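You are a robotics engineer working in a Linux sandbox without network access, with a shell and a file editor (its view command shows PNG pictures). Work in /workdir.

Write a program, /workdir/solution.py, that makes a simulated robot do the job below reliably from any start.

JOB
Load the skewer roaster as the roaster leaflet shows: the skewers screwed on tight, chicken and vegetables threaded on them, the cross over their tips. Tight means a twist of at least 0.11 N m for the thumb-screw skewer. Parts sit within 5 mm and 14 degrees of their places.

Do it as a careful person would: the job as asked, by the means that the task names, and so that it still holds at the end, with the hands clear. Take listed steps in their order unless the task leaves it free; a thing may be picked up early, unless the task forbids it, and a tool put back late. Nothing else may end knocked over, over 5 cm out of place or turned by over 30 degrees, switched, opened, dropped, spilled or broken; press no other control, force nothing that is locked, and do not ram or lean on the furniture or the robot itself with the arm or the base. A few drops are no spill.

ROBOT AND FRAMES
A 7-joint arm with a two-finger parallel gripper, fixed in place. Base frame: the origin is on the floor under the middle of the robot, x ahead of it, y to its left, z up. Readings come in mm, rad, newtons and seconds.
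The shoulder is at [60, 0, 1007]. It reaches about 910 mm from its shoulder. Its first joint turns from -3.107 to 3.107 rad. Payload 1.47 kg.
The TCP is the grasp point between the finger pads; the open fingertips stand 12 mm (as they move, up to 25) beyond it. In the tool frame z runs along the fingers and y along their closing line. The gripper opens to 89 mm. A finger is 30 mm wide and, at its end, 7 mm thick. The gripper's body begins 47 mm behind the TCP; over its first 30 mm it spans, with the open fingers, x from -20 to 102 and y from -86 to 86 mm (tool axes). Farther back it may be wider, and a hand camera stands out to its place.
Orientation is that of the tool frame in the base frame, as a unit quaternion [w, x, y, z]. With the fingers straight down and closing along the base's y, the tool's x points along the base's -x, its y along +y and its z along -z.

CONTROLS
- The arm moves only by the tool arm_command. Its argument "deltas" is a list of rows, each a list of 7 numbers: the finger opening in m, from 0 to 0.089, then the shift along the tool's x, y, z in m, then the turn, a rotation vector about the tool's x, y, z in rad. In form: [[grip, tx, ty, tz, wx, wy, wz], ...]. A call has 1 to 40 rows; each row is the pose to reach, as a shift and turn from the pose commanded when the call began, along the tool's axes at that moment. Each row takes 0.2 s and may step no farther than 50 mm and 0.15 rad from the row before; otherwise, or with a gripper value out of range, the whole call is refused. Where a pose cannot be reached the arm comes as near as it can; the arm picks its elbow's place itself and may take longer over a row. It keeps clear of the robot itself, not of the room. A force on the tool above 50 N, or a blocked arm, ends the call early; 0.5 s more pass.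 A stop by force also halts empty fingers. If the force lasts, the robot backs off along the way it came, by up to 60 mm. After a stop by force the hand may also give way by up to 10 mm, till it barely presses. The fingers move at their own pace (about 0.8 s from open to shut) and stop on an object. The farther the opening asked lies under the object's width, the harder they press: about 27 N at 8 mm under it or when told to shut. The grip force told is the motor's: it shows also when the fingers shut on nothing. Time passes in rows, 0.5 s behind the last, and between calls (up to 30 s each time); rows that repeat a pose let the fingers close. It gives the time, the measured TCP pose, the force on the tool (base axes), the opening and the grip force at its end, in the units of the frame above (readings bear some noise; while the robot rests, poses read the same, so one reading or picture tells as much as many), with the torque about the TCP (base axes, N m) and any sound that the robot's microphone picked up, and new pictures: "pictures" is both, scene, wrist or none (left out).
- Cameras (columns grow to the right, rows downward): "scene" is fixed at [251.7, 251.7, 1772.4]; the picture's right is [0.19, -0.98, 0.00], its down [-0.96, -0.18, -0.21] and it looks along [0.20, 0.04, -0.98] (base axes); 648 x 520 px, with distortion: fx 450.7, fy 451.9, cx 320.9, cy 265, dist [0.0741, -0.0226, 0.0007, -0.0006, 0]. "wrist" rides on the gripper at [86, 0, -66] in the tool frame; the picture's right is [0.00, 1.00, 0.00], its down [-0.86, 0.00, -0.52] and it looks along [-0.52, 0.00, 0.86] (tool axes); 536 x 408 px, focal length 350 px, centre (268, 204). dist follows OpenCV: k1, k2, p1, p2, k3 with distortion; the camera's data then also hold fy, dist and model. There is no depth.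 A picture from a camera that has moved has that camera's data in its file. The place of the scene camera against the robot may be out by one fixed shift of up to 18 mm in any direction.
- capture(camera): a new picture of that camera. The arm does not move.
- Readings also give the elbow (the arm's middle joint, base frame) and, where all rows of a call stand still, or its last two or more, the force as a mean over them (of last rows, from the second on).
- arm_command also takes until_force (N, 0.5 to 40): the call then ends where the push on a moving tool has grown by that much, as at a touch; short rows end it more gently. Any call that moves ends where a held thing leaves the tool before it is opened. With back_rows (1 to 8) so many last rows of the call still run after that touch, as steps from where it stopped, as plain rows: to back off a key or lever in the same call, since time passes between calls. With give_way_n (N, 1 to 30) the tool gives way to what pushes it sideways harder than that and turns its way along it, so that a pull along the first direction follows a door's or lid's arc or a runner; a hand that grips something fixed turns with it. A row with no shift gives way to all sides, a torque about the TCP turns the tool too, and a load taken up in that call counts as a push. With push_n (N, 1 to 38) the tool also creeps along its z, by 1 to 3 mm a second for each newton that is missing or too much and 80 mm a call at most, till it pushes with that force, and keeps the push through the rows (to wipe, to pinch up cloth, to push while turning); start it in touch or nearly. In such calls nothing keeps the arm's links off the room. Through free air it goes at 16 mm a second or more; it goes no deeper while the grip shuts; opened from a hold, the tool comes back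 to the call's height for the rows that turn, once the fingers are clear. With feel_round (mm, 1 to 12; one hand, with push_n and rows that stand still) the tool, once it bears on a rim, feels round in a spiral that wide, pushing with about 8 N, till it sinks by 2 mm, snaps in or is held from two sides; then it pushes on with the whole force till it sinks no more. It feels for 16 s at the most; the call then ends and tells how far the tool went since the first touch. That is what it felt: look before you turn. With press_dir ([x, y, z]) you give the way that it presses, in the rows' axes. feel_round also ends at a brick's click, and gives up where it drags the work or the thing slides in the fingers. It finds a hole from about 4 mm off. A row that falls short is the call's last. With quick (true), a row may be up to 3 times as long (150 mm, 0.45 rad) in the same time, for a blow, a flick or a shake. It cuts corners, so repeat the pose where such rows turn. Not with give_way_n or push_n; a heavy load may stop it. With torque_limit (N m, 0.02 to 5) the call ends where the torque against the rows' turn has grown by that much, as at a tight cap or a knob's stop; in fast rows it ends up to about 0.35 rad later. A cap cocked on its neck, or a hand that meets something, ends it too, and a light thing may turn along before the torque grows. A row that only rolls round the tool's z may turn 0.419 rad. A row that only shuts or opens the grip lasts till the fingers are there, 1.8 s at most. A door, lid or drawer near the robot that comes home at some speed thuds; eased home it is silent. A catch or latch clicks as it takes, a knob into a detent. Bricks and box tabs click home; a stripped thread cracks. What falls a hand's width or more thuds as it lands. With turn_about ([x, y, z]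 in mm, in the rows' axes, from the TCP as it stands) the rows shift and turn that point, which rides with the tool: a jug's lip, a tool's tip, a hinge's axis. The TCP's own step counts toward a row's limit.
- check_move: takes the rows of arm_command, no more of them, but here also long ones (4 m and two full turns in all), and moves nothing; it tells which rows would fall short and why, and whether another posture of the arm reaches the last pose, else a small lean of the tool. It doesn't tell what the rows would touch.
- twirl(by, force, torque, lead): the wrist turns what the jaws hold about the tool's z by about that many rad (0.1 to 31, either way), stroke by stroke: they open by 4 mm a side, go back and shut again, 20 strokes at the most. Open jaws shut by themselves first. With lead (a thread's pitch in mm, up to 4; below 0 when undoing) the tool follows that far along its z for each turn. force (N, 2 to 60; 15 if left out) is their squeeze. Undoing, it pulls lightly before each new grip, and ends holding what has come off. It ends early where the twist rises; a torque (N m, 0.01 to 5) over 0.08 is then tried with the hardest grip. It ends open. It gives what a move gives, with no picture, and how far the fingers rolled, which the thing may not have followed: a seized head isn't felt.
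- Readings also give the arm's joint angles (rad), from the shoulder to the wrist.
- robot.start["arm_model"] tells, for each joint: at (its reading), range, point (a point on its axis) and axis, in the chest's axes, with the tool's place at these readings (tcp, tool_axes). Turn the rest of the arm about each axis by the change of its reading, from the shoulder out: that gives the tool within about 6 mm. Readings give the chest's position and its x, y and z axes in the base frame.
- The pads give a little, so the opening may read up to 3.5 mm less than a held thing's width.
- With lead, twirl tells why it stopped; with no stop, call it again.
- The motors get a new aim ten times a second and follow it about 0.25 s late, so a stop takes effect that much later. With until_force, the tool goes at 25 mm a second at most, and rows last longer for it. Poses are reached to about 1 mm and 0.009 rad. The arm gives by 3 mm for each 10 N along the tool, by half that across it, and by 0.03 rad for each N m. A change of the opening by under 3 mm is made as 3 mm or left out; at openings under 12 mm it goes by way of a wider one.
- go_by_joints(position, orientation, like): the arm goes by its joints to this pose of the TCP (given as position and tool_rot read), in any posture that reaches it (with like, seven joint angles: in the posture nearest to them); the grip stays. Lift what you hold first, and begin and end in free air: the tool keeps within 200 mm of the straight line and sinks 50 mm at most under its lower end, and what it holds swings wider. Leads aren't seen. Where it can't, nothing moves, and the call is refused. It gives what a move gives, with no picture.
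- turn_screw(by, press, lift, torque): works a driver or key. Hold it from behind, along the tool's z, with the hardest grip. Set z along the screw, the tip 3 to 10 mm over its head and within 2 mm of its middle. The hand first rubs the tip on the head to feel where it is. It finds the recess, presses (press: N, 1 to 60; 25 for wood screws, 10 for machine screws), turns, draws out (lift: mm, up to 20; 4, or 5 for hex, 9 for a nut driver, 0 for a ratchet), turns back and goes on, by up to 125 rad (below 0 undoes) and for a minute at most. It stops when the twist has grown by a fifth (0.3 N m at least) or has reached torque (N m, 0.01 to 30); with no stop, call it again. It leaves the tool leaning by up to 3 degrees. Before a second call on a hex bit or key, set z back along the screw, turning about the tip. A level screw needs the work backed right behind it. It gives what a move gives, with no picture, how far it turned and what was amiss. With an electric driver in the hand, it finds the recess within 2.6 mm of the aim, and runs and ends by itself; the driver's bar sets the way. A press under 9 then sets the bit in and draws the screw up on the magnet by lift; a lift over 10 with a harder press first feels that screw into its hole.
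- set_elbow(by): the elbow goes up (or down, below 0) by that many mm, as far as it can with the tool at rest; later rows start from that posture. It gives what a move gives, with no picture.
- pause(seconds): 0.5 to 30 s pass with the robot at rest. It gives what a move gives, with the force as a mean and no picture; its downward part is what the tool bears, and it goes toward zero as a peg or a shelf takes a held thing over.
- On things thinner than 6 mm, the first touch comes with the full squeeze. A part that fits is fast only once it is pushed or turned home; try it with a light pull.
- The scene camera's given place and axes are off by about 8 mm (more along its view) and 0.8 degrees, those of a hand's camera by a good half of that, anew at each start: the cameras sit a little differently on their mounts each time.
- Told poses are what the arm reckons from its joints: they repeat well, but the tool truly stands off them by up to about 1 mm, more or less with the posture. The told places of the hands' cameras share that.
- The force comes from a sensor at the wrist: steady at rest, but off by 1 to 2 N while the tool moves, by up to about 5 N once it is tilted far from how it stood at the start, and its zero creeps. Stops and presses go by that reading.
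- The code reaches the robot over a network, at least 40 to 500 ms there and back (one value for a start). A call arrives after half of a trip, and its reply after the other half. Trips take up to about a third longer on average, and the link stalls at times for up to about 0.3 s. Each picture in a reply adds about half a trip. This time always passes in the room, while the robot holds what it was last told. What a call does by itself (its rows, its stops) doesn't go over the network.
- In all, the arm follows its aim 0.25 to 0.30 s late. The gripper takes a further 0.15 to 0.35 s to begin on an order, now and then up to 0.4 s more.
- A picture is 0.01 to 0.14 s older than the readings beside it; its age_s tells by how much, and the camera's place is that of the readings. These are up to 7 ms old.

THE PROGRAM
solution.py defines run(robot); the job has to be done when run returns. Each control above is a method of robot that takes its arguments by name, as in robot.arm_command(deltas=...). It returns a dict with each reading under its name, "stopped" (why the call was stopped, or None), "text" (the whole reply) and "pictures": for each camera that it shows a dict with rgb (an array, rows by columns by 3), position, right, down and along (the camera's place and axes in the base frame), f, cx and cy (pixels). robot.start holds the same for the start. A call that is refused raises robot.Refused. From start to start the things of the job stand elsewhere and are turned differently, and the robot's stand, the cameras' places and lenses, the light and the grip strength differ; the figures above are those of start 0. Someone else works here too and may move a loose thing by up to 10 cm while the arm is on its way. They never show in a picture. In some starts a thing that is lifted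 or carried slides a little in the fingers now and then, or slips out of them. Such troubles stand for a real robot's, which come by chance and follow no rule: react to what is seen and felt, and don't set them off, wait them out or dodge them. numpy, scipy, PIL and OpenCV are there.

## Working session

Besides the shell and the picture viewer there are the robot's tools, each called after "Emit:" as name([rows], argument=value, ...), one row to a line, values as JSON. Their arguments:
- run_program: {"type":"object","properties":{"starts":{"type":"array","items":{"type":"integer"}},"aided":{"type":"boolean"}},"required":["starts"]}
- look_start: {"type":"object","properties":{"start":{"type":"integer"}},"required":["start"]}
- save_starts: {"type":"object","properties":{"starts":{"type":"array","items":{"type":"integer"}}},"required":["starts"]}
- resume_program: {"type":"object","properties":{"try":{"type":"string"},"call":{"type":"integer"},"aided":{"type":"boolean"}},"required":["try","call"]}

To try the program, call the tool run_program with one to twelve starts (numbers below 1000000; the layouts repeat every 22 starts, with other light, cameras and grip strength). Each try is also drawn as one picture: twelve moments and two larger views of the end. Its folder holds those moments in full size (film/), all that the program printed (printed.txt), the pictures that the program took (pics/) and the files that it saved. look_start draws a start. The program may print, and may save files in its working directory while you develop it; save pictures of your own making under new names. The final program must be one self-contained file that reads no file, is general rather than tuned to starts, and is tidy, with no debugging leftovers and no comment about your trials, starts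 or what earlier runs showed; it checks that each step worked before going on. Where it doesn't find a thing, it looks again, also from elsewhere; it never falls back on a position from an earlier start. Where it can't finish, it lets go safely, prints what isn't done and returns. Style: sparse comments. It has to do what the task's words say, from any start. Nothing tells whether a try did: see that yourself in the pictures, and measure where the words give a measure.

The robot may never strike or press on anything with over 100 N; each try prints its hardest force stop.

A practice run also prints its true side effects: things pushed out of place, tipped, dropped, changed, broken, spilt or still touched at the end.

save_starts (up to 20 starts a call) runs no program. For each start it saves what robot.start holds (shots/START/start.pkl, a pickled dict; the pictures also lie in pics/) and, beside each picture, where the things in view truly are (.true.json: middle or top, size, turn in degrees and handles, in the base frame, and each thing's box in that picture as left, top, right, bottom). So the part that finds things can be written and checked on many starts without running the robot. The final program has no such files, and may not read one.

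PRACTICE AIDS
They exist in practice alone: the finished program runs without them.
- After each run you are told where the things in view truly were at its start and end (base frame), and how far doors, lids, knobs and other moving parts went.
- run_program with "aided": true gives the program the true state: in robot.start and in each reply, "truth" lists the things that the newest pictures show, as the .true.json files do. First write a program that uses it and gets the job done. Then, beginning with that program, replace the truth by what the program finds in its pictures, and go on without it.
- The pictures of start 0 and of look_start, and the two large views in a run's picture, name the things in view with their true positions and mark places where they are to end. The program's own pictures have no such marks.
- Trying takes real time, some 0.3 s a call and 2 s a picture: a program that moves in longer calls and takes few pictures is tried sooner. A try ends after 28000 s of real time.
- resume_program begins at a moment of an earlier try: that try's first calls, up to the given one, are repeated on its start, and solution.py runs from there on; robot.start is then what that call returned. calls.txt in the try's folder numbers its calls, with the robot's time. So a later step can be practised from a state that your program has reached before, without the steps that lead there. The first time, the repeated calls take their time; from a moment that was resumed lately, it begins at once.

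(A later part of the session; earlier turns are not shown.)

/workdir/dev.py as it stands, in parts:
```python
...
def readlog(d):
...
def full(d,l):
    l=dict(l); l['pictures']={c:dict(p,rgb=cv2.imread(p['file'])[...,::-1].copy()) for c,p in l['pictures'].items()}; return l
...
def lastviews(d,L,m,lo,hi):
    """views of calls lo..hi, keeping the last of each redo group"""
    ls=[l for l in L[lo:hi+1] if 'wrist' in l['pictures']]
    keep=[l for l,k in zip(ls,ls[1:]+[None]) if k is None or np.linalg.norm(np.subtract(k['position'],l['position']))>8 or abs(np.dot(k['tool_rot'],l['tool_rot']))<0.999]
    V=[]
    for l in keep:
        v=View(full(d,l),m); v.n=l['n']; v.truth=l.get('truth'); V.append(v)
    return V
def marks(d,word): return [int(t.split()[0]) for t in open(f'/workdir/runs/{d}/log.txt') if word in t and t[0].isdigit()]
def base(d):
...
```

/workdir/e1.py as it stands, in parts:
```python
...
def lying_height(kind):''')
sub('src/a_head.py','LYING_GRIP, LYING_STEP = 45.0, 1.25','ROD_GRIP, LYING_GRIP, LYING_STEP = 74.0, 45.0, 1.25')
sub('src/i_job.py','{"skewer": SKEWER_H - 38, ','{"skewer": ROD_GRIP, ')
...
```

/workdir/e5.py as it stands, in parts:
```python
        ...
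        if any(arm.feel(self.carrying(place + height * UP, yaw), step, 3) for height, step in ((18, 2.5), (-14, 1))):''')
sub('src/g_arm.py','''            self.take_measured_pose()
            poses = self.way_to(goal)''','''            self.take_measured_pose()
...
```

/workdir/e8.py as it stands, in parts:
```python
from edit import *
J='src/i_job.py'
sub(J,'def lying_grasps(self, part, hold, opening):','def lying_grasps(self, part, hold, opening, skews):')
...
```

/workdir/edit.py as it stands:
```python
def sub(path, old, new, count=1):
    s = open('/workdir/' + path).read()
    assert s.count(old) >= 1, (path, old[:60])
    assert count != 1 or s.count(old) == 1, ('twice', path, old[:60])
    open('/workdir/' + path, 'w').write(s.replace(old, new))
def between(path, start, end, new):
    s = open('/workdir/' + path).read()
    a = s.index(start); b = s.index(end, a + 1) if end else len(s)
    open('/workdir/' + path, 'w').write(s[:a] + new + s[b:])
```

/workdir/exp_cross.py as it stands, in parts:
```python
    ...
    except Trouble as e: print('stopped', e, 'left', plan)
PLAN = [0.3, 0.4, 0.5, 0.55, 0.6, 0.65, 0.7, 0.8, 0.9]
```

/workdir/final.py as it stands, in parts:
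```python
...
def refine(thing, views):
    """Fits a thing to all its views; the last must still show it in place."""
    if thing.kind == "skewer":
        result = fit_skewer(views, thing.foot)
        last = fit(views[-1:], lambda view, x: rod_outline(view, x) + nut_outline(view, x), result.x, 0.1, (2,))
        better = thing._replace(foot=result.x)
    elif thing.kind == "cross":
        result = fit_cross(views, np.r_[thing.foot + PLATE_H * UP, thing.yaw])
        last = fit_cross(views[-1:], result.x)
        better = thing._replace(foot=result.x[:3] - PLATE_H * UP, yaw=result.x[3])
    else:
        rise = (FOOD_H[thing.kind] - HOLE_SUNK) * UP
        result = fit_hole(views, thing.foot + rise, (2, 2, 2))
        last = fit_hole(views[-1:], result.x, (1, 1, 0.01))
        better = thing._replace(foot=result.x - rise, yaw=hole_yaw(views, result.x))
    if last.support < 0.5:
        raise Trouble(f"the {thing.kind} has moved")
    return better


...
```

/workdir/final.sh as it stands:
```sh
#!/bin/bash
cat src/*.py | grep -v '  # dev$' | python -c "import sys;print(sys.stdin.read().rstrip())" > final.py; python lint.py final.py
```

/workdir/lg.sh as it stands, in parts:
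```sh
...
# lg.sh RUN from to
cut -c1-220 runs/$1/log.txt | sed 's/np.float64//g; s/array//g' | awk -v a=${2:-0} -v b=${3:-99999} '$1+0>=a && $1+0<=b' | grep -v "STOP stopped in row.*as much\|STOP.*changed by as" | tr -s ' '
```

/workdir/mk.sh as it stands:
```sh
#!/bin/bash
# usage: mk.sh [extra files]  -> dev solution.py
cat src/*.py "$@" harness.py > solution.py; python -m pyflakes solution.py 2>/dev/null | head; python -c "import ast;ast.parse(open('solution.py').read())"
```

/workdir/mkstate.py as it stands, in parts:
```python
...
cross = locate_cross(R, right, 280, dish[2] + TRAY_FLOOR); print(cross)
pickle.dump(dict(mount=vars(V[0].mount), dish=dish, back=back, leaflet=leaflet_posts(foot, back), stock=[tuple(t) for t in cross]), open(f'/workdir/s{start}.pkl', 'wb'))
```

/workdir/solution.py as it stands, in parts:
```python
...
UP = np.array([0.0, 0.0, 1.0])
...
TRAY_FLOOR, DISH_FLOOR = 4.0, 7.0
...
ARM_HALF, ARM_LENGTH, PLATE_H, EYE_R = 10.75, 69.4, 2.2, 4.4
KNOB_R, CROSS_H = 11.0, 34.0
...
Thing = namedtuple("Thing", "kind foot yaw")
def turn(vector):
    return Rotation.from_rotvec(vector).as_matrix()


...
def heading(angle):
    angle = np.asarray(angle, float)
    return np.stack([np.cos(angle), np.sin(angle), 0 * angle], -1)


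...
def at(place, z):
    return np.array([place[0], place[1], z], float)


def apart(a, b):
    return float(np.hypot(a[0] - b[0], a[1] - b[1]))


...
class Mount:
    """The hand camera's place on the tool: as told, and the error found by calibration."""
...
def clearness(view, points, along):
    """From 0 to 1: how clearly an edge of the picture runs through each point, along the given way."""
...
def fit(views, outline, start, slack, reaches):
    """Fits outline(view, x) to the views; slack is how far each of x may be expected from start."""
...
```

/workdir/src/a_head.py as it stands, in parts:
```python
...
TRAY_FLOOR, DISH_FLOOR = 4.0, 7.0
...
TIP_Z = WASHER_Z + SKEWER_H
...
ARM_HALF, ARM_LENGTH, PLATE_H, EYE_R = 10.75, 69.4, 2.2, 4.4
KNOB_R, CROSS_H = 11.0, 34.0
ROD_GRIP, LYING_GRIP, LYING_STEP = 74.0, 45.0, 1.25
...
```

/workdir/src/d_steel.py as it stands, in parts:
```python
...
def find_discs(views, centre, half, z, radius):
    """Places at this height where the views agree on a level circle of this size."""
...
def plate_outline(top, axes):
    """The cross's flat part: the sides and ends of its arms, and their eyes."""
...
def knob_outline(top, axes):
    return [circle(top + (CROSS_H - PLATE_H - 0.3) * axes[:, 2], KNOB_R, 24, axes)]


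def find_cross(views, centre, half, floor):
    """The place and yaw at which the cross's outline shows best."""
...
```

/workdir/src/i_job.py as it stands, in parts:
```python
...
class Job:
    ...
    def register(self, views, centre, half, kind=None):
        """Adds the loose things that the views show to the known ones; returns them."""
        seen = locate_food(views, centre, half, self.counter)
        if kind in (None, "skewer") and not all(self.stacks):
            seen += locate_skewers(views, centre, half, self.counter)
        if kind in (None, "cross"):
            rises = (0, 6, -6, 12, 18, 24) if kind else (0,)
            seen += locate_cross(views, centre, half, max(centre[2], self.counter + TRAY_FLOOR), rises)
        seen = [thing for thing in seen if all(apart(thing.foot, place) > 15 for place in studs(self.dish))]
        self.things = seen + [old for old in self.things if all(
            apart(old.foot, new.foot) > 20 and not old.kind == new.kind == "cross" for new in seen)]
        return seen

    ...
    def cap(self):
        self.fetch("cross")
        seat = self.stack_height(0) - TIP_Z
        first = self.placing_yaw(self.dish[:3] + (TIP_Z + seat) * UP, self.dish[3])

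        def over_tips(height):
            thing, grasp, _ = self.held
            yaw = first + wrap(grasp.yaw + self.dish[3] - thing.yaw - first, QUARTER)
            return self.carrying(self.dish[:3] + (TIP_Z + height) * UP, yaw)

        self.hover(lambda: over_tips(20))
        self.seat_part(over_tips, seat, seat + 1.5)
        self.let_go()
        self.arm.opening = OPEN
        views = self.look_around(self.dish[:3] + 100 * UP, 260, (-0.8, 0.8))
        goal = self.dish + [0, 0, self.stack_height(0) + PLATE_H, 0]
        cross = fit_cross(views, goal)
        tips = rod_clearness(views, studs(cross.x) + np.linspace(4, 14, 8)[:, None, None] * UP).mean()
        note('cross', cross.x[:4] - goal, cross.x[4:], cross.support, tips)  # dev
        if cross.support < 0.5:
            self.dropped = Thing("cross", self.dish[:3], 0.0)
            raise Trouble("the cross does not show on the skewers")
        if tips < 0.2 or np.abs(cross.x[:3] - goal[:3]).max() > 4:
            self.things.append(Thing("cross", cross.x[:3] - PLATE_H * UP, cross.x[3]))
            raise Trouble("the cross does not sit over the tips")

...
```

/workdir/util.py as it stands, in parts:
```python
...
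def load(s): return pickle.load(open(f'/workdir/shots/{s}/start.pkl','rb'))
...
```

```bash
cd /workdir; grep -E "FAKE|REG|TROUBLE| take | grip " runs/042_start129/log.txt | sed 's/np.float64//g; s/Thing(kind=.cross., //' | cut -c1-260
```

```text
4 REG cross [676.37 253.24 742.94] 130 [foot=array([676.04, 252.88, 742.92]), yaw=(0.029808999523568913))] [{'centre': [677.0, 252.0, 761.0], 'tilt': 0, 'yaw': -44.0, 'foot_top_z': [744.0, 778.0]}]
5 take [675.98 252.84 742.87] twist -0.098 lean 0.0 room 18.442 ERR [-1.02  0.84 -1.13] -44
7 grip 24.8 26.6 [ 0.22  0.26 -0.36]
8 in hand 0 [ 0.78 -0.19 -0.51] [0.91] grip 24.8 26.8 TRUE [ 1.15  0.88 -1.15] tilt 0
10 FAKE drop 0.3 4 13 [169.07 -91.35 131.12]
12 TROUBLE fake drop
25 REG None [585.4  320.1  738.72] 231.0 [foot=array([660.99, 265.46, 743.48]), yaw=(0.008387266747487031))] [{'centre': [662.0, 264.0, 761.0], 'tilt': 0, 'yaw': -45.0, 'foot_top_z': [744.0, 778.0]}]
27 REG cross [660.99 265.46 743.48] 130 [foot=array([660.72, 265.17, 743.3 ]), yaw=(0.008282465450735986))] [{'centre': [662.0, 264.0, 761.0], 'tilt': 0, 'yaw': -45.0, 'foot_top_z': [744.0, 778.0]}]
28 take [660.69 265.22 742.88] twist 0.116 lean 0.0 room 36.749 ERR [-1.31  1.22 -1.12] -45
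30 grip 24.8 26.4 [-0.19  0.18 -0.66]
31 in hand 0 [ 0.59 -0.15 -0.08] [0.89] grip 24.8 27.0 TRUE [ 0.11  0.65 -1.11] tilt 0
40 REG cross [676.32 252.57 742.94] 130 [foot=array([675.37, 253.01, 742.6 ]), yaw=(1.4201352307090371))] [{'centre': [676.0, 252.0, 761.0], 'tilt': 0, 'yaw': -54.0, 'foot_top_z': [744.0, 778.0]}]
41 take [675.4  252.98 742.61] twist -0.017 lean 0.0 room 22.713 ERR [-0.6   0.98 -1.39] -45
43 grip 24.8 27.2 [-0.3  -0.28 -0.4 ]
44 in hand 0 [ 0.54  0.19 -0.5 ] [0.82] grip 24.8 27.1 TRUE [ 0.18  1.32 -1.13] tilt 0
45 FAKE drop 0.4 5 13 [151.67 -77.63 156.09]
47 TROUBLE fake drop
57 REG None [564.9  331.4  738.72] 231.0 [foot=array([631.16, 281.45, 747.  ]), yaw=(1.3526049843131394))] [{'centre': [632.0, 280.0, 765.0], 'tilt': 3, 'yaw': -58.0, 'foot_top_z': [744.0, 786.0]}]
59 REG cross [631.16 281.45 747.  ] 130 [foot=array([630.85, 281.41, 746.72]), yaw=(1.351671568822668))] [{'centre': [632.0, 280.0, 765.0], 'tilt': 3, 'yaw': -58.0, 'foot_top_z': [744.0, 786.0]}]
60 take [630.81 281.33 746.71] twist 0.108 lean 0.0 room 31.358 ERR [-1.19  1.33  2.71] -45
62 grip 24.8 26.6 [-0.01 -0.23  0.11]
63 in hand 0 [ 0.37 -0.63 -1.01] [0.82] grip 24.8 26.7 TRUE [ 0.14  1.65 -0.51] tilt 3
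72 REG cross [676.03 253.42 742.94] 130 [foot=array([676.04, 252.56, 742.68]), yaw=(1.1743930846654191))] [{'centre': [677.0, 252.0, 761.0], 'tilt': 0, 'yaw': -68.0, 'foot_top_z': [744.0, 778.0]}]
73 take [676.04 252.64 742.75] twist -0.0 lean 0.0 room 23.464 ERR [-0.96  0.64 -1.25] -45
75 grip 24.8 26.9 [ 0.16 -0.84  0.46]
76 in hand 0 [ 0.51  0.87 -1.01] [0.88] grip 24.8 26.6 TRUE [ 0.06  1.23 -0.66] tilt 0
77 FAKE drop 0.5 6 13 [133.86 -65.19 181.44]
79 TROUBLE fake drop
89 REG None [547.1  341.2  738.72] 231.0 [foot=array([608.63, 305.67, 752.16]), yaw=(1.3260402363357986))] [{'centre': [611.0, 303.0, 770.0], 'tilt': 8, 'yaw': -59.0, 'foot_top_z': [743.0, 797.0]}]
91 REG cross [608.63 305.67 752.16] 130 [foot=array([608.56, 305.43, 751.85]), yaw=(1.327181191964481))] [{'centre': [611.0, 303.0, 770.0], 'tilt': 8, 'yaw': -59.0, 'foot_top_z': [743.0, 797.0]}]
92 take [608.67 305.44 751.85] twist -0.228 lean 0.0 room 16.116 ERR [-2.33  2.44  8.85] 45
94 grip 24.8 26.7 [ 0.23 -0.44  0.16]
95 in hand 0 [ 0.86 -1.07 -0.11] [0.52] grip 24.8 27.6 TRUE [ 1.76  2.7  -1.25] tilt 8
106 REG cross [677.55 253.33 742.94] 130 [foot=array([678.54, 252.86, 743.26]), yaw=(1.4230305918510902))] [{'centre': [679.0, 252.0, 761.0], 'tilt': 0, 'yaw': -54.0, 'foot_top_z': [744.0, 778.0]}]
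107 take [678.52 252.96 743.01] twist -0.012 lean 0.0 room 20.257 ERR [-0.48  0.96 -0.99] -44
109 grip 24.8 26.8 [ 0.28 -0.46 -0.8 ]
110 in hand 0 [ 0.43  0.57 -0.  ] [0.87] grip 24.8 26.7 TRUE [ 0.02  0.97 -1.29] tilt 0
112 FAKE drop 0.55 7 13 [116.49 -52.82 181.18]
114 TROUBLE fake drop
125 REG None [527.2  350.8  738.72] 231.0 [] [{'centre': [589.0, 316.0, 772.0], 'tilt': 10, 'yaw': -52.0, 'foot_top_z': [743.0, 801.0]}]
128 REG None [286.21 598.65 738.72] 280.0 [] [{'centre': [589.0, 316.0, 772.0], 'tilt': 10, 'yaw': -52.0, 'foot_top_z': [743.0, 801.0]}]
131 REG None [653.15 149.47 738.72] 280.0 [foot=array([585.53, 318.11, 755.54]), yaw=(1.4475075136004056))] [{'centre': [589.0, 316.0, 772.0], 'tilt': 10, 'yaw': -52.0, 'foot_top_z': [743.0, 801.0]}]
133 REG cross [585.53 318.11 755.54] 130 [foot=array([585.81, 318.47, 754.32]), yaw=(1.449054369161945))] [{'centre': [589.0, 316.0, 772.0], 'tilt': 10, 'yaw': -52.0, 'foot_top_z': [743.0, 801.0]}]
134 take [585.84 318.3  754.19] twist -0.404 lean 0.0 room 11.354 ERR [-3.16  2.3  11.19] -45
136 grip 24.8 26.9 [ 0.46 -0.1   0.32]
137 in hand 0 [ 1.14 -1.07 -0.94] [0.52] grip 24.8 27.0 TRUE [ 2.88  2.19 -1.22] tilt 10
147 REG cross [676.37 253.06 742.94] 130 [foot=array([677.88, 253.33, 742.66]), yaw=(0.1076196265134411))] [{'centre': [679.0, 252.0, 761.0], 'tilt': 0, 'yaw': -39.0, 'foot_top_z': [744.0, 778.0]}]
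148 take [677.9  253.37 742.49] twist -0.02 lean 0.0 room 20.148 ERR [-1.1   1.37 -1.51] -45
150 grip 24.8 27.1 [ 0.   -0.17 -0.47]
151 in hand 0 [ 0.62  0.12 -0.75] [0.87] grip 24.8 26.7 TRUE [ 0.55  1.12 -0.78] tilt 0
153 FAKE drop 0.6 7 13 [115.98 -52.54 180.76]
155 TROUBLE fake drop
169 REG None [528.3  352.3  738.72] 231.0 [foot=array([604.94, 310.03, 752.34]), yaw=(0.021782256881443602))] [{'centre': [608.0, 308.0, 770.0], 'tilt': 8, 'yaw': -44.0, 'foot_top_z': [744.0, 796.0]}]
171 REG cross [604.94 310.03 752.34] 130 [foot=array([605.22, 310.23, 752.71]), yaw=(0.02247509175968794))] [{'centre': [608.0, 308.0, 770.0], 'tilt': 8, 'yaw': -44.0, 'foot_top_z': [744.0, 796.0]}]
172 take [605.2  310.02 752.33] twist -0.233 lean 0.0 room 16.593 ERR [-2.8   2.02  8.33] -45
174 grip 24.8 27.0 [-0.9   0.38 -0.42]
175 in hand 0 [ 0.39 -1.28 -0.52] [0.66] grip 24.8 26.8 TRUE [ 2.07  1.03 -0.65] tilt 8
185 REG cross [676.64 253.62 742.94] 130 [foot=array([677.43, 253.94, 742.59]), yaw=(0.12529481843780715))] [{'centre': [678.0, 253.0, 761.0], 'tilt': 0, 'yaw': -38.0, 'foot_top_z': [744.0, 778.0]}]
186 take [677.47 253.79 742.6 ] twist -0.003 lean 0.0 room 21.512 ERR [-0.53  0.79 -1.4 ] -45
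188 grip 24.8 27.1 [-0.87 -0.59 -0.08]
189 in hand 0 [ 0.43  0.2  -0.63] [0.93] grip 24.8 26.8 TRUE [-0.07  0.85 -1.09] tilt 0
190 FAKE drop 0.65 8 13 [ 96.02 -41.56 181.27]
192 TROUBLE fake drop
202 REG None [606.   307.7  738.72] 231.0 [foot=array([643.85, 286.25, 743.12]), yaw=(1.5428823966880556))] [{'centre': [645.0, 285.0, 761.0], 'tilt': 0, 'yaw': -47.0, 'foot_top_z': [744.0, 778.0]}]
204 REG cross [643.85 286.25 743.12] 130 [foot=array([643.79, 286.15, 743.16]), yaw=(1.5437179258049814))] [{'centre': [645.0, 285.0, 761.0], 'tilt': 0, 'yaw': -47.0, 'foot_top_z': [744.0, 778.0]}]
205 take [643.93 286.06 742.98] twist 0.041 lean 0.0 room 29.246 ERR [-1.07  1.06 -1.02] -45
207 grip 24.8 26.4 [-0.03 -0.16 -0.27]
208 in hand 0 [ 0.21  0.06 -0.5 ] [0.87] grip 24.8 26.8 TRUE [ 0.61  1.51 -0.89] tilt 0
220 REG cross [677.23 253.47 742.94] 130 [foot=array([676.55, 253.22, 742.7 ]), yaw=(1.4199484800144015))] [{'centre': [677.0, 252.0, 761.0], 'tilt': 0, 'yaw': -54.0, 'foot_top_z': [744.0, 778.0]}]
221 take [676.51 253.23 742.81] twist -0.017 lean 0.0 room 21.616 ERR [-0.49  1.23 -1.19] -45
223 grip 24.8 26.8 [-0.61 -0.23 -0.39]
224 in hand 0 [ 0.39 -0.06 -0.27] [0.88] grip 24.8 27.5 TRUE [ 0.33  0.7  -1.02] tilt 0
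225 FAKE drop 0.7 9 13 [ 76.72 -31.98 181.32]
227 TROUBLE fake drop
237 REG None [488.2  366.7  738.72] 231.0 [] [{'centre': [580.0, 308.0, 772.0], 'tilt': 11, 'yaw': -33.0, 'foot_top_z': [744.0, 800.0]}]
241 REG None [286.4  598.56 738.72] 280.0 [] [{'centre': [580.0, 308.0, 772.0], 'tilt': 11, 'yaw': -33.0, 'foot_top_z': [744.0, 800.0]}]
246 REG None [653.34 149.39 738.72] 280.0 [] [{'centre': [580.0, 308.0, 772.0], 'tilt': 11, 'yaw': -33.0, 'foot_top_z': [744.0, 800.0]}]
249 REG None [426.58 751.5  738.72] 280.0 [] [{'centre': [580.0, 308.0, 772.0], 'tilt': 11, 'yaw': -33.0, 'foot_top_z': [744.0, 800.0]}]
256 REG None [831.17 256.23 738.72] 280.0 [] [{'centre': [580.0, 308.0, 772.0], 'tilt': 11, 'yaw': -33.0, 'foot_top_z': [744.0, 800.0]}]
265 REG None [127.62 666.14 738.72] 280.0 [] [{'centre': [580.0, 308.0, 772.0], 'tilt': 11, 'yaw': -33.0, 'foot_top_z': [744.0, 800.0]}]
269 REG None [687.88 -19.69 738.72] 280.0 [] [{'centre': [580.0, 308.0, 772.0], 'tilt': 11, 'yaw': -33.0, 'foot_top_z': [744.0, 800.0]}]
274 REG None [423.4  336.01 738.72] 280.0 [foot=array([577.71, 311.37, 751.22]), yaw=(0.1983112566707704))] [{'centre': [580.0, 308.0, 772.0], 'tilt': 11, 'yaw': -33.0, 'foot_top_z': [744.0, 800.0]}]
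276 REG cross [577.71 311.37 751.22] 130 [] [{'centre': [580.0, 308.0, 772.0], 'tilt': 11, 'yaw': -33.0, 'foot_top_z': [744.0, 800.0]}]
276 TROUBLE the cross is not where it was
287 REG None [286.25 598.61 738.72] 280.0 [] [{'centre': [580.0, 308.0, 772.0], 'tilt': 11, 'yaw': -33.0, 'foot_top_z': [744.0, 800.0]}]
291 REG None [653.19 149.43 738.72] 280.0 [] [{'centre': [580.0, 308.0, 772.0], 'tilt': 11, 'yaw': -33.0, 'foot_top_z': [744.0, 800.0]}]
295 REG None [426.43 751.55 738.72] 280.0 [] [{'centre': [580.0, 308.0, 772.0], 'tilt': 11, 'yaw': -33.0, 'foot_top_z': [744.0, 800.0]}]
299 REG None [831.02 256.28 738.72] 280.0 [] [{'centre': [580.0, 308.0, 772.0], 'tilt': 11, 'yaw': -33.0, 'foot_top_z': [744.0, 800.0]}]
303 REG None [127.47 666.19 738.72] 280.0 [] [{'centre': [580.0, 308.0, 772.0], 'tilt': 11, 'yaw': -33.0, 'foot_top_z': [744.0, 800.0]}]
308 REG None [687.73 -19.64 738.72] 280.0 [] [{'centre': [580.0, 308.0, 772.0], 'tilt': 11, 'yaw': -33.0, 'foot_top_z': [744.0, 800.0]}]
312 REG None [423.25 336.06 738.72] 280.0 [foot=array([577.33, 311.39, 751.34]), yaw=(0.19797583976233335))] [{'centre': [580.0, 308.0, 772.0], 'tilt': 11, 'yaw': -33.0, 'foot_top_z': [744.0, 800.0]}]
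317 REG cross [577.33 311.39 751.34] 130 [] [{'centre': [580.0, 308.0, 772.0], 'tilt': 11, 'yaw': -33.0, 'foot_top_z': [744.0, 800.0]}]
317 TROUBLE the cross is not where it was
332 REG None [286.25 598.61 738.72] 280.0 [] [{'centre': [580.0, 308.0, 772.0], 'tilt': 11, 'yaw': -33.0, 'foot_top_z': [744.0, 800.0]}]
337 REG None [653.19 149.44 738.72] 280.0 [foot=array([575.95, 311.1 , 749.07]), yaw=(0.20266618443473852))] [{'centre': [580.0, 308.0, 772.0], 'tilt': 11, 'yaw': -33.0, 'foot_top_z': [744.0, 800.0]}]
340 REG cross [575.95 311.1  749.07] 130 [] [{'centre': [580.0, 308.0, 772.0], 'tilt': 11, 'yaw': -33.0, 'foot_top_z': [744.0, 800.0]}]
340 TROUBLE the cross is not where it was
353 REG None [286.21 598.77 738.72] 280.0 [] [{'centre': [580.0, 308.0, 772.0], 'tilt': 11, 'yaw': -33.0, 'foot_top_z': [744.0, 800.0]}]
361 REG None [653.14 149.6  738.72] 280.0 [] [{'centre': [580.0, 308.0, 772.0], 'tilt': 11, 'yaw': -33.0, 'foot_top_z': [744.0, 800.0]}]
371 REG None [426.39 751.71 738.72] 280.0 [] [{'centre': [580.0, 308.0, 772.0], 'tilt': 11, 'yaw': -33.0, 'foot_top_z': [744.0, 800.0]}]
382 REG None [830.98 256.44 738.72] 280.0 [] [{'centre': [580.0, 308.0, 772.0], 'tilt': 11, 'yaw': -33.0, 'foot_top_z': [744.0, 800.0]}]
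389 REG None [127.43 666.36 738.72] 280.0 [] [{'centre': [580.0, 308.0, 772.0], 'tilt': 11, 'yaw': -33.0, 'foot_top_z': [744.0, 800.0]}]
393 REG None [687.69 -19.48 738.72] 280.0 [] [{'centre': [580.0, 308.0, 772.0], 'tilt': 11, 'yaw': -33.0, 'foot_top_z': [744.0, 800.0]}]
397 REG None [423.21 336.23 738.72] 280.0 [foot=array([577.14, 311.04, 753.31]), yaw=(0.20294851859129306))] [{'centre': [580.0, 308.0, 772.0], 'tilt': 11, 'yaw': -33.0, 'foot_top_z': [744.0, 800.0]}]
399 REG cross [577.14 311.04 753.31] 130 [] [{'centre': [580.0, 308.0, 772.0], 'tilt': 11, 'yaw': -33.0, 'foot_top_z': [744.0, 800.0]}]
399 TROUBLE the cross is not where it was
409 REG None [286.21 598.7  738.72] 280.0 [] [{'centre': [580.0, 308.0, 772.0], 'tilt': 11, 'yaw': -33.0, 'foot_top_z': [744.0, 800.0]}]
412 REG None [653.14 149.52 738.72] 280.0 [] [{'centre': [580.0, 308.0, 772.0], 'tilt': 11, 'yaw': -33.0, 'foot_top_z': [744.0, 800.0]}]
415 REG None [426.39 751.63 738.72] 280.0 [] [{'centre': [580.0, 308.0, 772.0], 'tilt': 11, 'yaw': -33.0, 'foot_top_z': [744.0, 800.0]}]
418 REG None [830.98 256.37 738.72] 280.0 [] [{'centre': [580.0, 308.0, 772.0], 'tilt': 11, 'yaw': -33.0, 'foot_top_z': [744.0, 800.0]}]
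421 REG None [127.43 666.28 738.72] 280.0 [] [{'centre': [580.0, 308.0, 772.0], 'tilt': 11, 'yaw': -33.0, 'foot_top_z': [744.0, 800.0]}]
425 REG None [687.69 -19.55 738.72] 280.0 [] [{'centre': [580.0, 308.0, 772.0], 'tilt': 11, 'yaw': -33.0, 'foot_top_z': [744.0, 800.0]}]
429 REG None [423.21 336.15 738.72] 280.0 [] [{'centre': [580.0, 308.0, 772.0], 'tilt': 11, 'yaw': -33.0, 'foot_top_z': [744.0, 800.0]}]
429 TROUBLE no cross was found within reach
```

```bash
cd /workdir; cp bak/solution_040.py solution.py; cat > crossdata.py <<'EOF'
from dev import *
import re
def cases(d, start):
    s = pickle.load(open(f'/workdir/s{start}.pkl', 'rb')); L = readlog(d); m = Mount(full(d, L[1])); vars(m).update(s['mount'])
    for t in open(f'/workdir/runs/{d}/log.txt'):
        if ' REG ' in t:
            n = int(t.split()[0]); kind = t.split()[2]
            centre = np.array(t[t.index('[') + 1:t.index(']')].split(), float); half = float(t[t.index(']') + 1:].split()[0])
            V = lastviews(d, L, m, max(n - 9, 1), n)[-3 if kind == 'None' else -2:]
            T = [x for l in L[:n + 1] for x in (l.get('truth') or []) if 'cross' in x['name']][-1]
            yield n, kind, centre, half, V, T, s['dish']
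EOF
python - <<'EOF'
from edit import *
between('src/d_steel.py', 'def find_cross(', None, '''def find_cross(views, centre, half, floors):
    """The places and yaws at which the cross's outline shows best, on any of these levels."""
    yaws = np.radians(np.arange(0, 90, 2))
    outlines = [plate_outline(np.zeros(3), turn(yaw * UP)) + 3 * knob_outline(np.zeros(3), np.eye(3)) for yaw in yaws]
    points, along = (np.array([np.concatenate([edge[k] for edge in edges]) for edges in outlines]) for k in (0, 1))
    options = []
    for floor in floors:
        for knob in find_discs(views, centre, half, floor + CROSS_H, KNOB_R):
            top = at(knob, floor + PLATE_H)
            score = sum(np.sqrt(clearness(view, top + points, along)).mean(1) for view in views)
            options.append((score.max(), np.r_[top, yaws[score.argmax()]]))
    return [cross for _, cross in sorted(options, key=lambda option: -option[0])[:3]]


def fit_cross(views, cross):
    """The middle of the plate's top, its yaw, and its tilt about x and y."""
    return fit(views, lambda view, x: plate_outline(x[:3], turn([*x[4:], 0]) @ turn(x[3] * UP)),
               np.r_[cross, 0, 0][:6], (5, 5, 2, 0.1, 0.03, 0.03), (8, 5, 3, 2))


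def fit_any_cross(views, guesses):
    """The best fit near the guesses; where no level cross fits, ones that lean under the same knob are tried."""
    fits = [fit_cross(views, np.r_[cross, 0, 0]) for cross in guesses]
    for lean, cross, side in product((0.15, 0.3), guesses, np.arange(8) * np.pi / 4):
        if max(each.support for each in fits) > 0.88:
            break
        tilt = lean * heading(side)
        fits.append(fit_cross(views, np.r_[cross[:3] + CROSS_H * (UP - turn(tilt) @ UP), cross[3], tilt[:2]]))
    return fit_cross(views, max(fits, key=lambda each: each.support).x)


def locate_cross(views, centre, half, floors):
    cross = fit_any_cross(views, find_cross(views, centre, half, floors))
    found = cross.support > 0.72 and cross.seen > 100
    return [Thing("cross", cross.x[:3] - PLATE_H * UP, cross.x[3])] if found else []


''')
EOF
cat > t52.py <<'EOF'
from crossdata import *
import sys
for n, kind, centre, half, V, T, dish in cases('042_start129', 129):
    if n > 312 and kind == 'None' or T['tilt'] == 0 and n > 60 or n % 2 != int(sys.argv[1]): continue
    t = time.time()
    floors = dish[2] + TRAY_FLOOR + np.arange(0, 25, 8)
    G = find_cross(V, centre, half, floors); t1 = time.time() - t
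    f = fit_any_cross(V, G)
    print(n, kind, 'dist %.0f' % apart(centre, T['centre']), 'tilt', T['tilt'], 'guess', [int(apart(g, T['centre'])) for g in G], 'fit', f.x[:3] - T['centre'], f.x[4:], round(f.support, 2), f.seen, 't %.0f %.0f' % (t1, time.time() - t), flush=True)
EOF
(OMP_NUM_THREADS=1 timeout 560 python t52.py 0 > o1.txt & OMP_NUM_THREADS=1 timeout 560 python t52.py 1 > o2.txt; wait); sort -n o1.txt o2.txt
```

```text
4 cross dist 1 tilt 0 guess [0, 2, 7] fit [ -0.96   0.88 -15.86] [-0.  0.] 0.98 278 t 2 5
25 None dist 95 tilt 0 guess [2, 7, 201] fit [ -1.01   1.47 -15.31] [-0.  0.] 0.94 418 t 9 12
27 cross dist 2 tilt 0 guess [1, 2, 8] fit [ -1.29   1.17 -15.53] [0. 0.] 0.99 288 t 2 4
40 cross dist 1 tilt 0 guess [0, 4, 9] fit [ -0.63   1.01 -16.2 ] [0.   0.01] 0.98 288 t 2 5
57 None dist 85 tilt 3 guess [1, 1, 19] fit [ -0.84   1.46 -15.75] [0.04 0.04] 0.94 432 t 8 10
59 cross dist 2 tilt 3 guess [0, 3, 9] fit [ -1.15   1.4  -16.09] [0.04 0.04] 0.97 288 t 2 4
89 None dist 74 tilt 8 guess [2, 4, 1] fit [ -2.38   2.67 -15.54] [0.07 0.11] 0.94 432 t 8 11
91 cross dist 4 tilt 8 guess [0, 2, 23] fit [ -2.44   2.43 -15.95] [0.07 0.11] 0.98 288 t 2 5
125 None dist 71 tilt 10 guess [2, 3, 4] fit [ -2.97   2.23 -15.41] [0.09 0.14] 0.95 432 t 8 13
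128 None dist 414 tilt 10 guess [342, 345, 345] fit [-76.19 337.21 -10.1 ] [-0.02  0.26] 0.26 369 t 10 58
131 None dist 178 tilt 10 guess [1, 4, 5] fit [ -3.38   1.97 -13.96] [0.09 0.15] 0.96 352 t 12 15
133 cross dist 4 tilt 10 guess [1, 4, 145] fit [ -3.19   2.46 -15.5 ] [0.1  0.14] 0.98 288 t 2 5
169 None dist 91 tilt 8 guess [0, 1, 6] fit [ -3.06   2.03 -15.37] [0.08 0.12] 0.95 432 t 8 11
171 cross dist 4 tilt 8 guess [1, 4, 11] fit [ -2.77   2.22 -15.08] [0.08 0.12] 0.98 288 t 2 5
237 None dist 109 tilt 11 guess [3, 1, 2] fit [ -2.78   2.64 -15.63] [0.1  0.17] 0.88 432 t 8 11
241 None dist 413 tilt 11 guess [348, 351, 350] fit [-59.36 336.36 -10.27] [-0.24  0.03] 0.31 345 t 11 57
246 None dist 175 tilt 11 guess [1, 4, 2] fit [ -2.91   2.37 -13.98] [0.11 0.17] 0.94 376 t 12 16
249 None dist 469 tilt 11 guess [348, 321, 354] fit [-20.32 315.51 -14.96] [-0.17  0.05] 0.4 332 t 11 58
256 None dist 256 tilt 11 guess [193, 193, 193] fit [177.    68.57  -8.53] [-0.03 -0.07] 0.32 432 t 13 58
265 None dist 577 tilt 11 guess [569, 569, 504] fit [-521.8   216.6   -25.94] [ 0.24 -0.04] 0.34 416 t 11 58
269 None dist 345 tilt 11 guess [351, 356, 269] fit [  47.15 -350.27  -18.28] [ 0.12 -0.41] 0.29 432 t 11 60
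274 None dist 159 tilt 11 guess [4, 3, 1] fit [ -2.73   2.92 -15.39] [0.11 0.16] 0.83 432 t 12 59
276 cross dist 4 tilt 11 guess [2, 3, 5] fit [ -3.12   2.65 -15.71] [0.11 0.17] 0.99 287 t 2 4
287 None dist 413 tilt 11 guess [348, 350, 351] fit [-30.63 342.78 -24.01] [ 0.02 -0.3 ] 0.29 255 t 11 56
291 None dist 175 tilt 11 guess [0, 3, 5] fit [ -3.07   2.47 -14.68] [0.11 0.17] 0.95 375 t 10 13
295 None dist 469 tilt 11 guess [354, 325, 318] fit [-19.8  315.14 -25.04] [-0.28  0.24] 0.38 347 t 11 58
299 None dist 256 tilt 11 guess [193, 192, 188] fit [174.63  74.01 -17.55] [-0.01  0.04] 0.29 425 t 10 54
308 None dist 345 tilt 11 guess [351, 355, 296] fit [  37.3 -362.6   -8. ] [-0.34 -0.08] 0.31 432 t 11 55
312 None dist 159 tilt 11 guess [1, 4, 3] fit [ -3.09   2.83 -15.06] [0.11 0.17] 0.85 432 t 11 59
340 cross dist 5 tilt 11 guess [2, 3, 6] fit [ -2.89   2.59 -15.5 ] [0.11 0.17] 0.99 285 t 2 6
```

```bash
cd /workdir; python - <<'EOF'
from edit import *
sub('src/a_head.py', 'KNOB_R, CROSS_H = 11.0, 34.0', 'KNOB_R, KNOB_Z, CROSS_H = 11.0, 24.0, 34.0')
between('src/d_steel.py', 'def fit_any_cross(', None, '''def knob_shift(tilt):
    return KNOB_Z * (turn([*tilt, 0]) @ UP - UP)


def fit_any_cross(views, guesses, leans=(0.15, 0.3, 0.5)):
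    """The best fit near the guesses; where no level cross fits, ones that lean under the same knob are tried."""
    fits = [fit_cross(views, cross) for cross in guesses]
    for lean, cross, side in product(leans, guesses, np.arange(8) * np.pi / 4):
        if max(each.support for each in fits) > 0.8:
            break
        tilt = lean * heading(side)[:2]
        fits.append(fit_cross(views, np.r_[cross[:3] - knob_shift(tilt), cross[3], tilt]))
    return fit_cross(views, max(fits, key=lambda each: each.support).x)


def level_cross(cross):
    """The level cross that has its knob where this fitted one has it."""
    return Thing("cross", cross[:3] + knob_shift(cross[4:]) - PLATE_H * UP, cross[3])


def locate_cross(views, centre, half, counter, fallen):
    """The cross; one that has fallen may lie askew on a rim or on the skewers."""
    guesses = find_cross(views, centre, half, counter + np.arange(TRAY_FLOOR, TIP_Z + 12 if fallen else DISH_FLOOR, 8))
    cross = fit_any_cross(views, guesses) if fallen else fit_any_cross(views, guesses, ())
    return [level_cross(cross.x)] if cross.support > 0.68 and cross.seen > 100 else []


''')
sub('src/i_job.py', '''            rises = (0, 6, -6, 12, 18, 24) if kind else (0,)
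            seen += locate_cross(views, centre, half, max(centre[2], self.counter + TRAY_FLOOR), rises)
''', '''            seen += locate_cross(views, centre, half, self.counter, "cross" in self.fallen)
''')
sub('src/g_arm.py', '''        result = fit_cross(views, np.r_[thing.foot + PLATE_H * UP, thing.yaw])
        last = fit_cross(views[-1:], result.x)
        better = thing._replace(foot=result.x[:3] - PLATE_H * UP, yaw=result.x[3])
''', '''        result = fit_any_cross(views, [np.r_[thing.foot + PLATE_H * UP, thing.yaw]])
        last = fit_cross(views[-1:], result.x)
        better = level_cross(result.x)
''')
sub('src/i_job.py', '''            self.things.append(Thing("cross", cross.x[:3] - PLATE_H * UP, cross.x[3]))
''', '''            self.things.append(level_cross(cross.x))
            self.fallen.add("cross")
''')
EOF
grep -n "apart(thing.foot, place) > 15" -B3 -A4 src/i_job.py
cat > t52.py <<'EOF'
from crossdata import *
import sys
for n, kind, centre, half, V, T, dish in cases(sys.argv[2], int(sys.argv[3])):
    if sys.argv[4:] and str(n) not in sys.argv[4:]: continue
    if not sys.argv[4:] and (apart(centre, T['centre']) > 200 or n > 340 or T['tilt'] == 0 and n > 60): continue
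    if n % 2 != int(sys.argv[1]): continue
    t = time.time()
    G = find_cross(V, centre, half, dish[2] + np.arange(4, 135, 8)); t1 = time.time() - t
    f = fit_any_cross(V, G); t2 = time.time() - t
    th = level_cross(f.x); r = fit_any_cross(V, [np.r_[th.foot + PLATE_H * UP, th.yaw]])
    print(n, kind, 'dist %.0f' % apart(centre, T['centre']), 'tilt', T['tilt'], 'guess', [int(apart(g, T['centre'])) for g in G], 'fit', f.x[:3] - T['centre'], f.x[4:], round(f.support, 2), 'again', round(r.support, 2), 't %.0f %.0f' % (t1, t2), flush=True)
EOF
(OMP_NUM_THREADS=1 timeout 560 python t52.py 0 042_start129 129 > o1.txt & OMP_NUM_THREADS=1 timeout 560 python t52.py 1 042_start129 129 > o2.txt; wait); sort -n o1.txt o2.txt
```

```text
213-            seen += locate_skewers(views, centre, half, self.counter)
214-        if kind in (None, "cross"):
215-            seen += locate_cross(views, centre, half, self.counter, "cross" in self.fallen)
216:        seen = [thing for thing in seen if all(apart(thing.foot, place) > 15 for place in studs(self.dish))]
217-        self.things = seen + [old for old in self.things if all(
218-            apart(old.foot, new.foot) > 20 and not old.kind == new.kind == "cross" for new in seen)]
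219-        return seen
220-
4 cross dist 1 tilt 0 guess [0, 2, 7] fit [ -0.96   0.88 -15.86] [-0.  0.] 0.98 again 0.97 t 10 12
25 None dist 95 tilt 0 guess [2, 7, 201] fit [ -1.01   1.47 -15.31] [-0.  0.] 0.94 again 0.94 t 35 38
27 cross dist 2 tilt 0 guess [1, 2, 8] fit [ -1.29   1.17 -15.53] [0. 0.] 0.99 again 0.99 t 10 12
40 cross dist 1 tilt 0 guess [0, 4, 9] fit [ -0.63   1.01 -16.2 ] [0.   0.01] 0.98 again 0.98 t 9 11
57 None dist 85 tilt 3 guess [1, 1, 112] fit [ -0.84   1.46 -15.75] [0.04 0.04] 0.94 again 0.94 t 35 38
59 cross dist 2 tilt 3 guess [0, 3, 9] fit [ -1.15   1.4  -16.09] [0.04 0.04] 0.97 again 0.97 t 10 12
89 None dist 74 tilt 8 guess [2, 4, 1] fit [ -2.38   2.67 -15.54] [0.07 0.11] 0.94 again 0.94 t 31 34
91 cross dist 4 tilt 8 guess [0, 2, 23] fit [ -2.44   2.43 -15.95] [0.07 0.11] 0.98 again 0.98 t 10 12
125 None dist 71 tilt 10 guess [2, 3, 4] fit [ -2.97   2.23 -15.41] [0.09 0.14] 0.95 again 0.94 t 34 39
131 None dist 178 tilt 10 guess [1, 4, 5] fit [ -3.38   1.97 -13.96] [0.09 0.15] 0.96 again 0.96 t 51 54
133 cross dist 4 tilt 10 guess [1, 4, 151] fit [ -3.19   2.46 -15.5 ] [0.1  0.14] 0.98 again 0.98 t 10 12
169 None dist 91 tilt 8 guess [0, 1, 6] fit [ -3.06   2.03 -15.37] [0.08 0.12] 0.95 again 0.95 t 32 35
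171 cross dist 4 tilt 8 guess [1, 4, 15] fit [ -2.77   2.22 -15.08] [0.08 0.12] 0.98 again 0.98 t 9 11
237 None dist 109 tilt 11 guess [3, 1, 2] fit [ -2.78   2.64 -15.63] [0.1  0.17] 0.88 again 0.89 t 34 37
246 None dist 175 tilt 11 guess [1, 4, 2] fit [ -2.91   2.37 -13.98] [0.11 0.17] 0.94 again 0.94 t 54 57
274 None dist 159 tilt 11 guess [4, 3, 1] fit [ -2.73   2.92 -15.39] [0.11 0.16] 0.83 again 0.84 t 46 49
276 cross dist 4 tilt 11 guess [2, 3, 5] fit [ -3.12   2.65 -15.71] [0.11 0.17] 0.99 again 0.99 t 10 12
291 None dist 175 tilt 11 guess [0, 3, 5] fit [ -3.07   2.47 -14.68] [0.11 0.17] 0.95 again 0.95 t 50 53
312 None dist 159 tilt 11 guess [1, 4, 3] fit [ -3.1    2.84 -15.12] [0.11 0.17] 0.85 again 0.85 t 52 55
317 cross dist 4 tilt 11 guess [2, 4, 6] fit [ -2.93   2.66 -15.42] [0.11 0.17] 0.99 again 0.99 t 10 12
337 None dist 175 tilt 11 guess [1, 3, 2] fit [ -2.96   2.27 -13.8 ] [0.11 0.17] 0.97 again 0.96 t 52 55
340 cross dist 5 tilt 11 guess [2, 3, 147] fit [ -2.89   2.59 -15.5 ] [0.11 0.17] 0.99 again 0.99 t 10 14Traceback (most recent call last):
  File "<stdin>", line 35, in <module>
  File "/workdir/edit.py", line 3, in sub
    assert s.count(old) >= 1, (path, old[:60])
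           ^^^^^^^^^^^^^^^^^
AssertionError: ('src/g_arm.py', '        result = fit_cross(views, np.r_[thing.foot + PLATE_H')
```

```bash
cd /workdir; F=$(grep -l "^def refine" src/*.py); echo $F; python - "$F" <<'EOF'
import sys
from edit import *
sub(sys.argv[1], '''        result = fit_cross(views, np.r_[thing.foot + PLATE_H * UP, thing.yaw])
        last = fit_cross(views[-1:], result.x)
        better = thing._replace(foot=result.x[:3] - PLATE_H * UP, yaw=result.x[3])
''', '''        result = fit_any_cross(views, [np.r_[thing.foot + PLATE_H * UP, thing.yaw]])
        last = fit_cross(views[-1:], result.x)
        better = level_cross(result.x)
''')
sub('src/i_job.py', '''            self.things.append(Thing("cross", cross.x[:3] - PLATE_H * UP, cross.x[3]))
''', '''            self.things.append(level_cross(cross.x))
            self.fallen.add("cross")
''')
sub('exp_cross.py', 'PLAN = [0.3, 0.4, 0.5, 0.55, 0.6, 0.65, 0.7, 0.8, 0.9]', 'PLAN = [0.55, 0.7, 0.7, 0.8, 0.86, 0.95, 1.0]')
EOF
./final.sh; diff final.py bak/solution_040.py | head -100; ./mk.sh exp_cross.py
```

```text
src/h_room.py
unused globals ['run']
unused methods [] unused attrs ['bright']
unknown self. {'lean', 'yaw', '_replace'}
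long []
34c34
< KNOB_R, KNOB_Z, CROSS_H = 11.0, 24.0, 34.0
---
> KNOB_R, CROSS_H = 11.0, 34.0
499,500c499,500
< def find_cross(views, centre, half, floors):
<     """The places and yaws at which the cross's outline shows best, on any of these levels."""
---
> def find_cross(views, centre, half, floor):
>     """The place and yaw at which the cross's outline shows best."""
505,510c505,509
<     for floor in floors:
<         for knob in find_discs(views, centre, half, floor + CROSS_H, KNOB_R):
<             top = at(knob, floor + PLATE_H)
<             score = sum(np.sqrt(clearness(view, top + points, along)).mean(1) for view in views)
<             options.append((score.max(), np.r_[top, yaws[score.argmax()]]))
<     return [cross for _, cross in sorted(options, key=lambda option: -option[0])[:3]]
---
>     for knob in find_discs(views, centre, half, floor + CROSS_H, KNOB_R):
>         top = at(knob, floor + PLATE_H)
>         score = sum(np.sqrt(clearness(view, top + points, along)).mean(1) for view in views)
>         options.append((score.max(), np.r_[top, yaws[score.argmax()]]))
>     return [cross for _, cross in sorted(options, key=lambda option: -option[0])[:2]]
519,543c518,521
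< def knob_shift(tilt):
<     return KNOB_Z * (turn([*tilt, 0]) @ UP - UP)
< 
< 
< def fit_any_cross(views, guesses, leans=(0.15, 0.3, 0.5)):
<     """The best fit near the guesses; where no level cross fits, ones that lean under the same knob are tried."""
<     fits = [fit_cross(views, cross) for cross in guesses]
<     for lean, cross, side in product(leans, guesses, np.arange(8) * np.pi / 4):
<         if max(each.support for each in fits) > 0.8:
<             break
<         tilt = lean * heading(side)[:2]
<         fits.append(fit_cross(views, np.r_[cross[:3] - knob_shift(tilt), cross[3], tilt]))
<     return fit_cross(views, max(fits, key=lambda each: each.support).x)
< 
< 
< def level_cross(cross):
<     """The level cross that has its knob where this fitted one has it."""
<     return Thing("cross", cross[:3] + knob_shift(cross[4:]) - PLATE_H * UP, cross[3])
< 
< 
< def locate_cross(views, centre, half, counter, fallen):
<     """The cross; one that has fallen may lie askew on a rim or on the skewers."""
<     guesses = find_cross(views, centre, half, counter + np.arange(TRAY_FLOOR, TIP_Z + 12 if fallen else DISH_FLOOR, 8))
<     cross = fit_any_cross(views, guesses) if fallen else fit_any_cross(views, guesses, ())
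<     return [level_cross(cross.x)] if cross.support > 0.68 and cross.seen > 100 else []
---
> def locate_cross(views, centre, half, floor):
>     fits = [fit_cross(views, cross) for cross in find_cross(views, centre, half, floor)]
>     found = sorted((each for each in fits if each.support > 0.68 and each.seen > 100), key=lambda each: -each.support)
>     return [Thing("cross", each.x[:3] - PLATE_H * UP, each.x[3]) for each in found[:1]]
915c893
<         result = fit_any_cross(views, [np.r_[thing.foot + PLATE_H * UP, thing.yaw]])
---
>         result = fit_cross(views, np.r_[thing.foot + PLATE_H * UP, thing.yaw])
917c895
<         better = level_cross(result.x)
---
>         better = thing._replace(foot=result.x[:3] - PLATE_H * UP, yaw=result.x[3])
1235c1213
<             seen += locate_cross(views, centre, half, self.counter, "cross" in self.fallen)
---
>             seen += locate_cross(views, centre, half, max(centre[2], self.counter + TRAY_FLOOR))
1808,1809c1786
<             self.things.append(level_cross(cross.x))
<             self.fallen.add("cross")
---
>             self.things.append(Thing("cross", cross.x[:3] - PLATE_H * UP, cross.x[3]))
```

Emit:
resume_program(try="040_start129", call=482, aided=true)

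```text
start 129: the program ran to its end; ended at 2104 s after 191 calls; force stops 0; side effects: none; picture: runs/043_start129/film.png
truly, at the start (base frame, mm): spiced chicken chunk middle [202.0, 585.0, 758.0], turned 152.0 degrees; spiced chicken chunk middle [363.0, 631.0, 758.0], turned -5.0 degrees; red pepper chunk middle [416.0, 578.0, 752.0], turned -45.0 degrees; spiced chicken chunk middle [272.0, 641.0, 758.0], turned 40.0 degrees; spiced chicken chunk middle [313.0, 582.0, 758.0], turned 20.0 degrees; courgette round middle [317.0, 479.0, 752.0], turned -25.0 degrees; spiced chicken chunk middle [226.0, 727.0, 754.0], turned -64.0 degrees; spiced chicken chunk middle [248.0, 523.0, 758.0], turned -9.0 degrees; courgette round middle [261.0, 422.0, 752.0], turned 94.0 degrees; spiced chicken chunk middle [88.0, 577.0, 754.0], turned -29.0 degrees; spiced chicken chunk middle [208.0, 468.0, 758.0], turned -167.0 degrees; red pepper chunk middle [366.0, 529.0, 752.0], turned 15.0 degrees; top cross middle [677.0, 252.0, 761.0], turned -44.0 degrees; thumb-screw skewer middle [521.0, 161.0, 800.0], turned -44.0 degrees; thumb-screw skewer middle [594.0, 92.0, 800.0], turned -44.0 degrees; thumb-screw skewer middle [568.0, 210.0, 800.0], turned -44.0 degrees
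truly, at the end (base frame, mm): spiced chicken chunk middle [527.0, 374.0, 827.0], turned 137.0 degrees; spiced chicken chunk middle [414.0, 373.0, 783.0], turned -41.0 degrees; red pepper chunk middle [470.0, 317.0, 805.0], turned -43.0 degrees; spiced chicken chunk middle [471.0, 430.0, 827.0], turned 48.0 degrees; spiced chicken chunk middle [471.0, 430.0, 783.0], turned -45.0 degrees; courgette round middle [527.0, 373.0, 805.0], turned -81.0 degrees; spiced chicken chunk middle [470.0, 317.0, 827.0], turned -131.0 degrees; spiced chicken chunk middle [527.0, 373.0, 783.0], turned -42.0 degrees; courgette round middle [414.0, 374.0, 805.0], turned 30.0 degrees; spiced chicken chunk middle [414.0, 374.0, 827.0], turned -44.0 degrees; spiced chicken chunk middle [470.0, 317.0, 783.0], turned 142.0 degrees; red pepper chunk middle [471.0, 430.0, 805.0], turned 43.0 degrees; top cross middle [616.0, 255.0, 764.0], turned -52.0 degrees; thumb-screw skewer middle [414.0, 373.0, 807.0], turned 130.0 degrees; thumb-screw skewer middle [471.0, 317.0, 807.0], turned 127.0 degrees; thumb-screw skewer middle [471.0, 430.0, 807.0], turned 116.0 degrees
Trying again, since fake drop.
Trying again, since fake drop.
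Trying again, since fake drop.
Trying again, since fake drop.
Trying again, since fake drop.
stopped no cross was found within reach left [0.95, 1.0]
```

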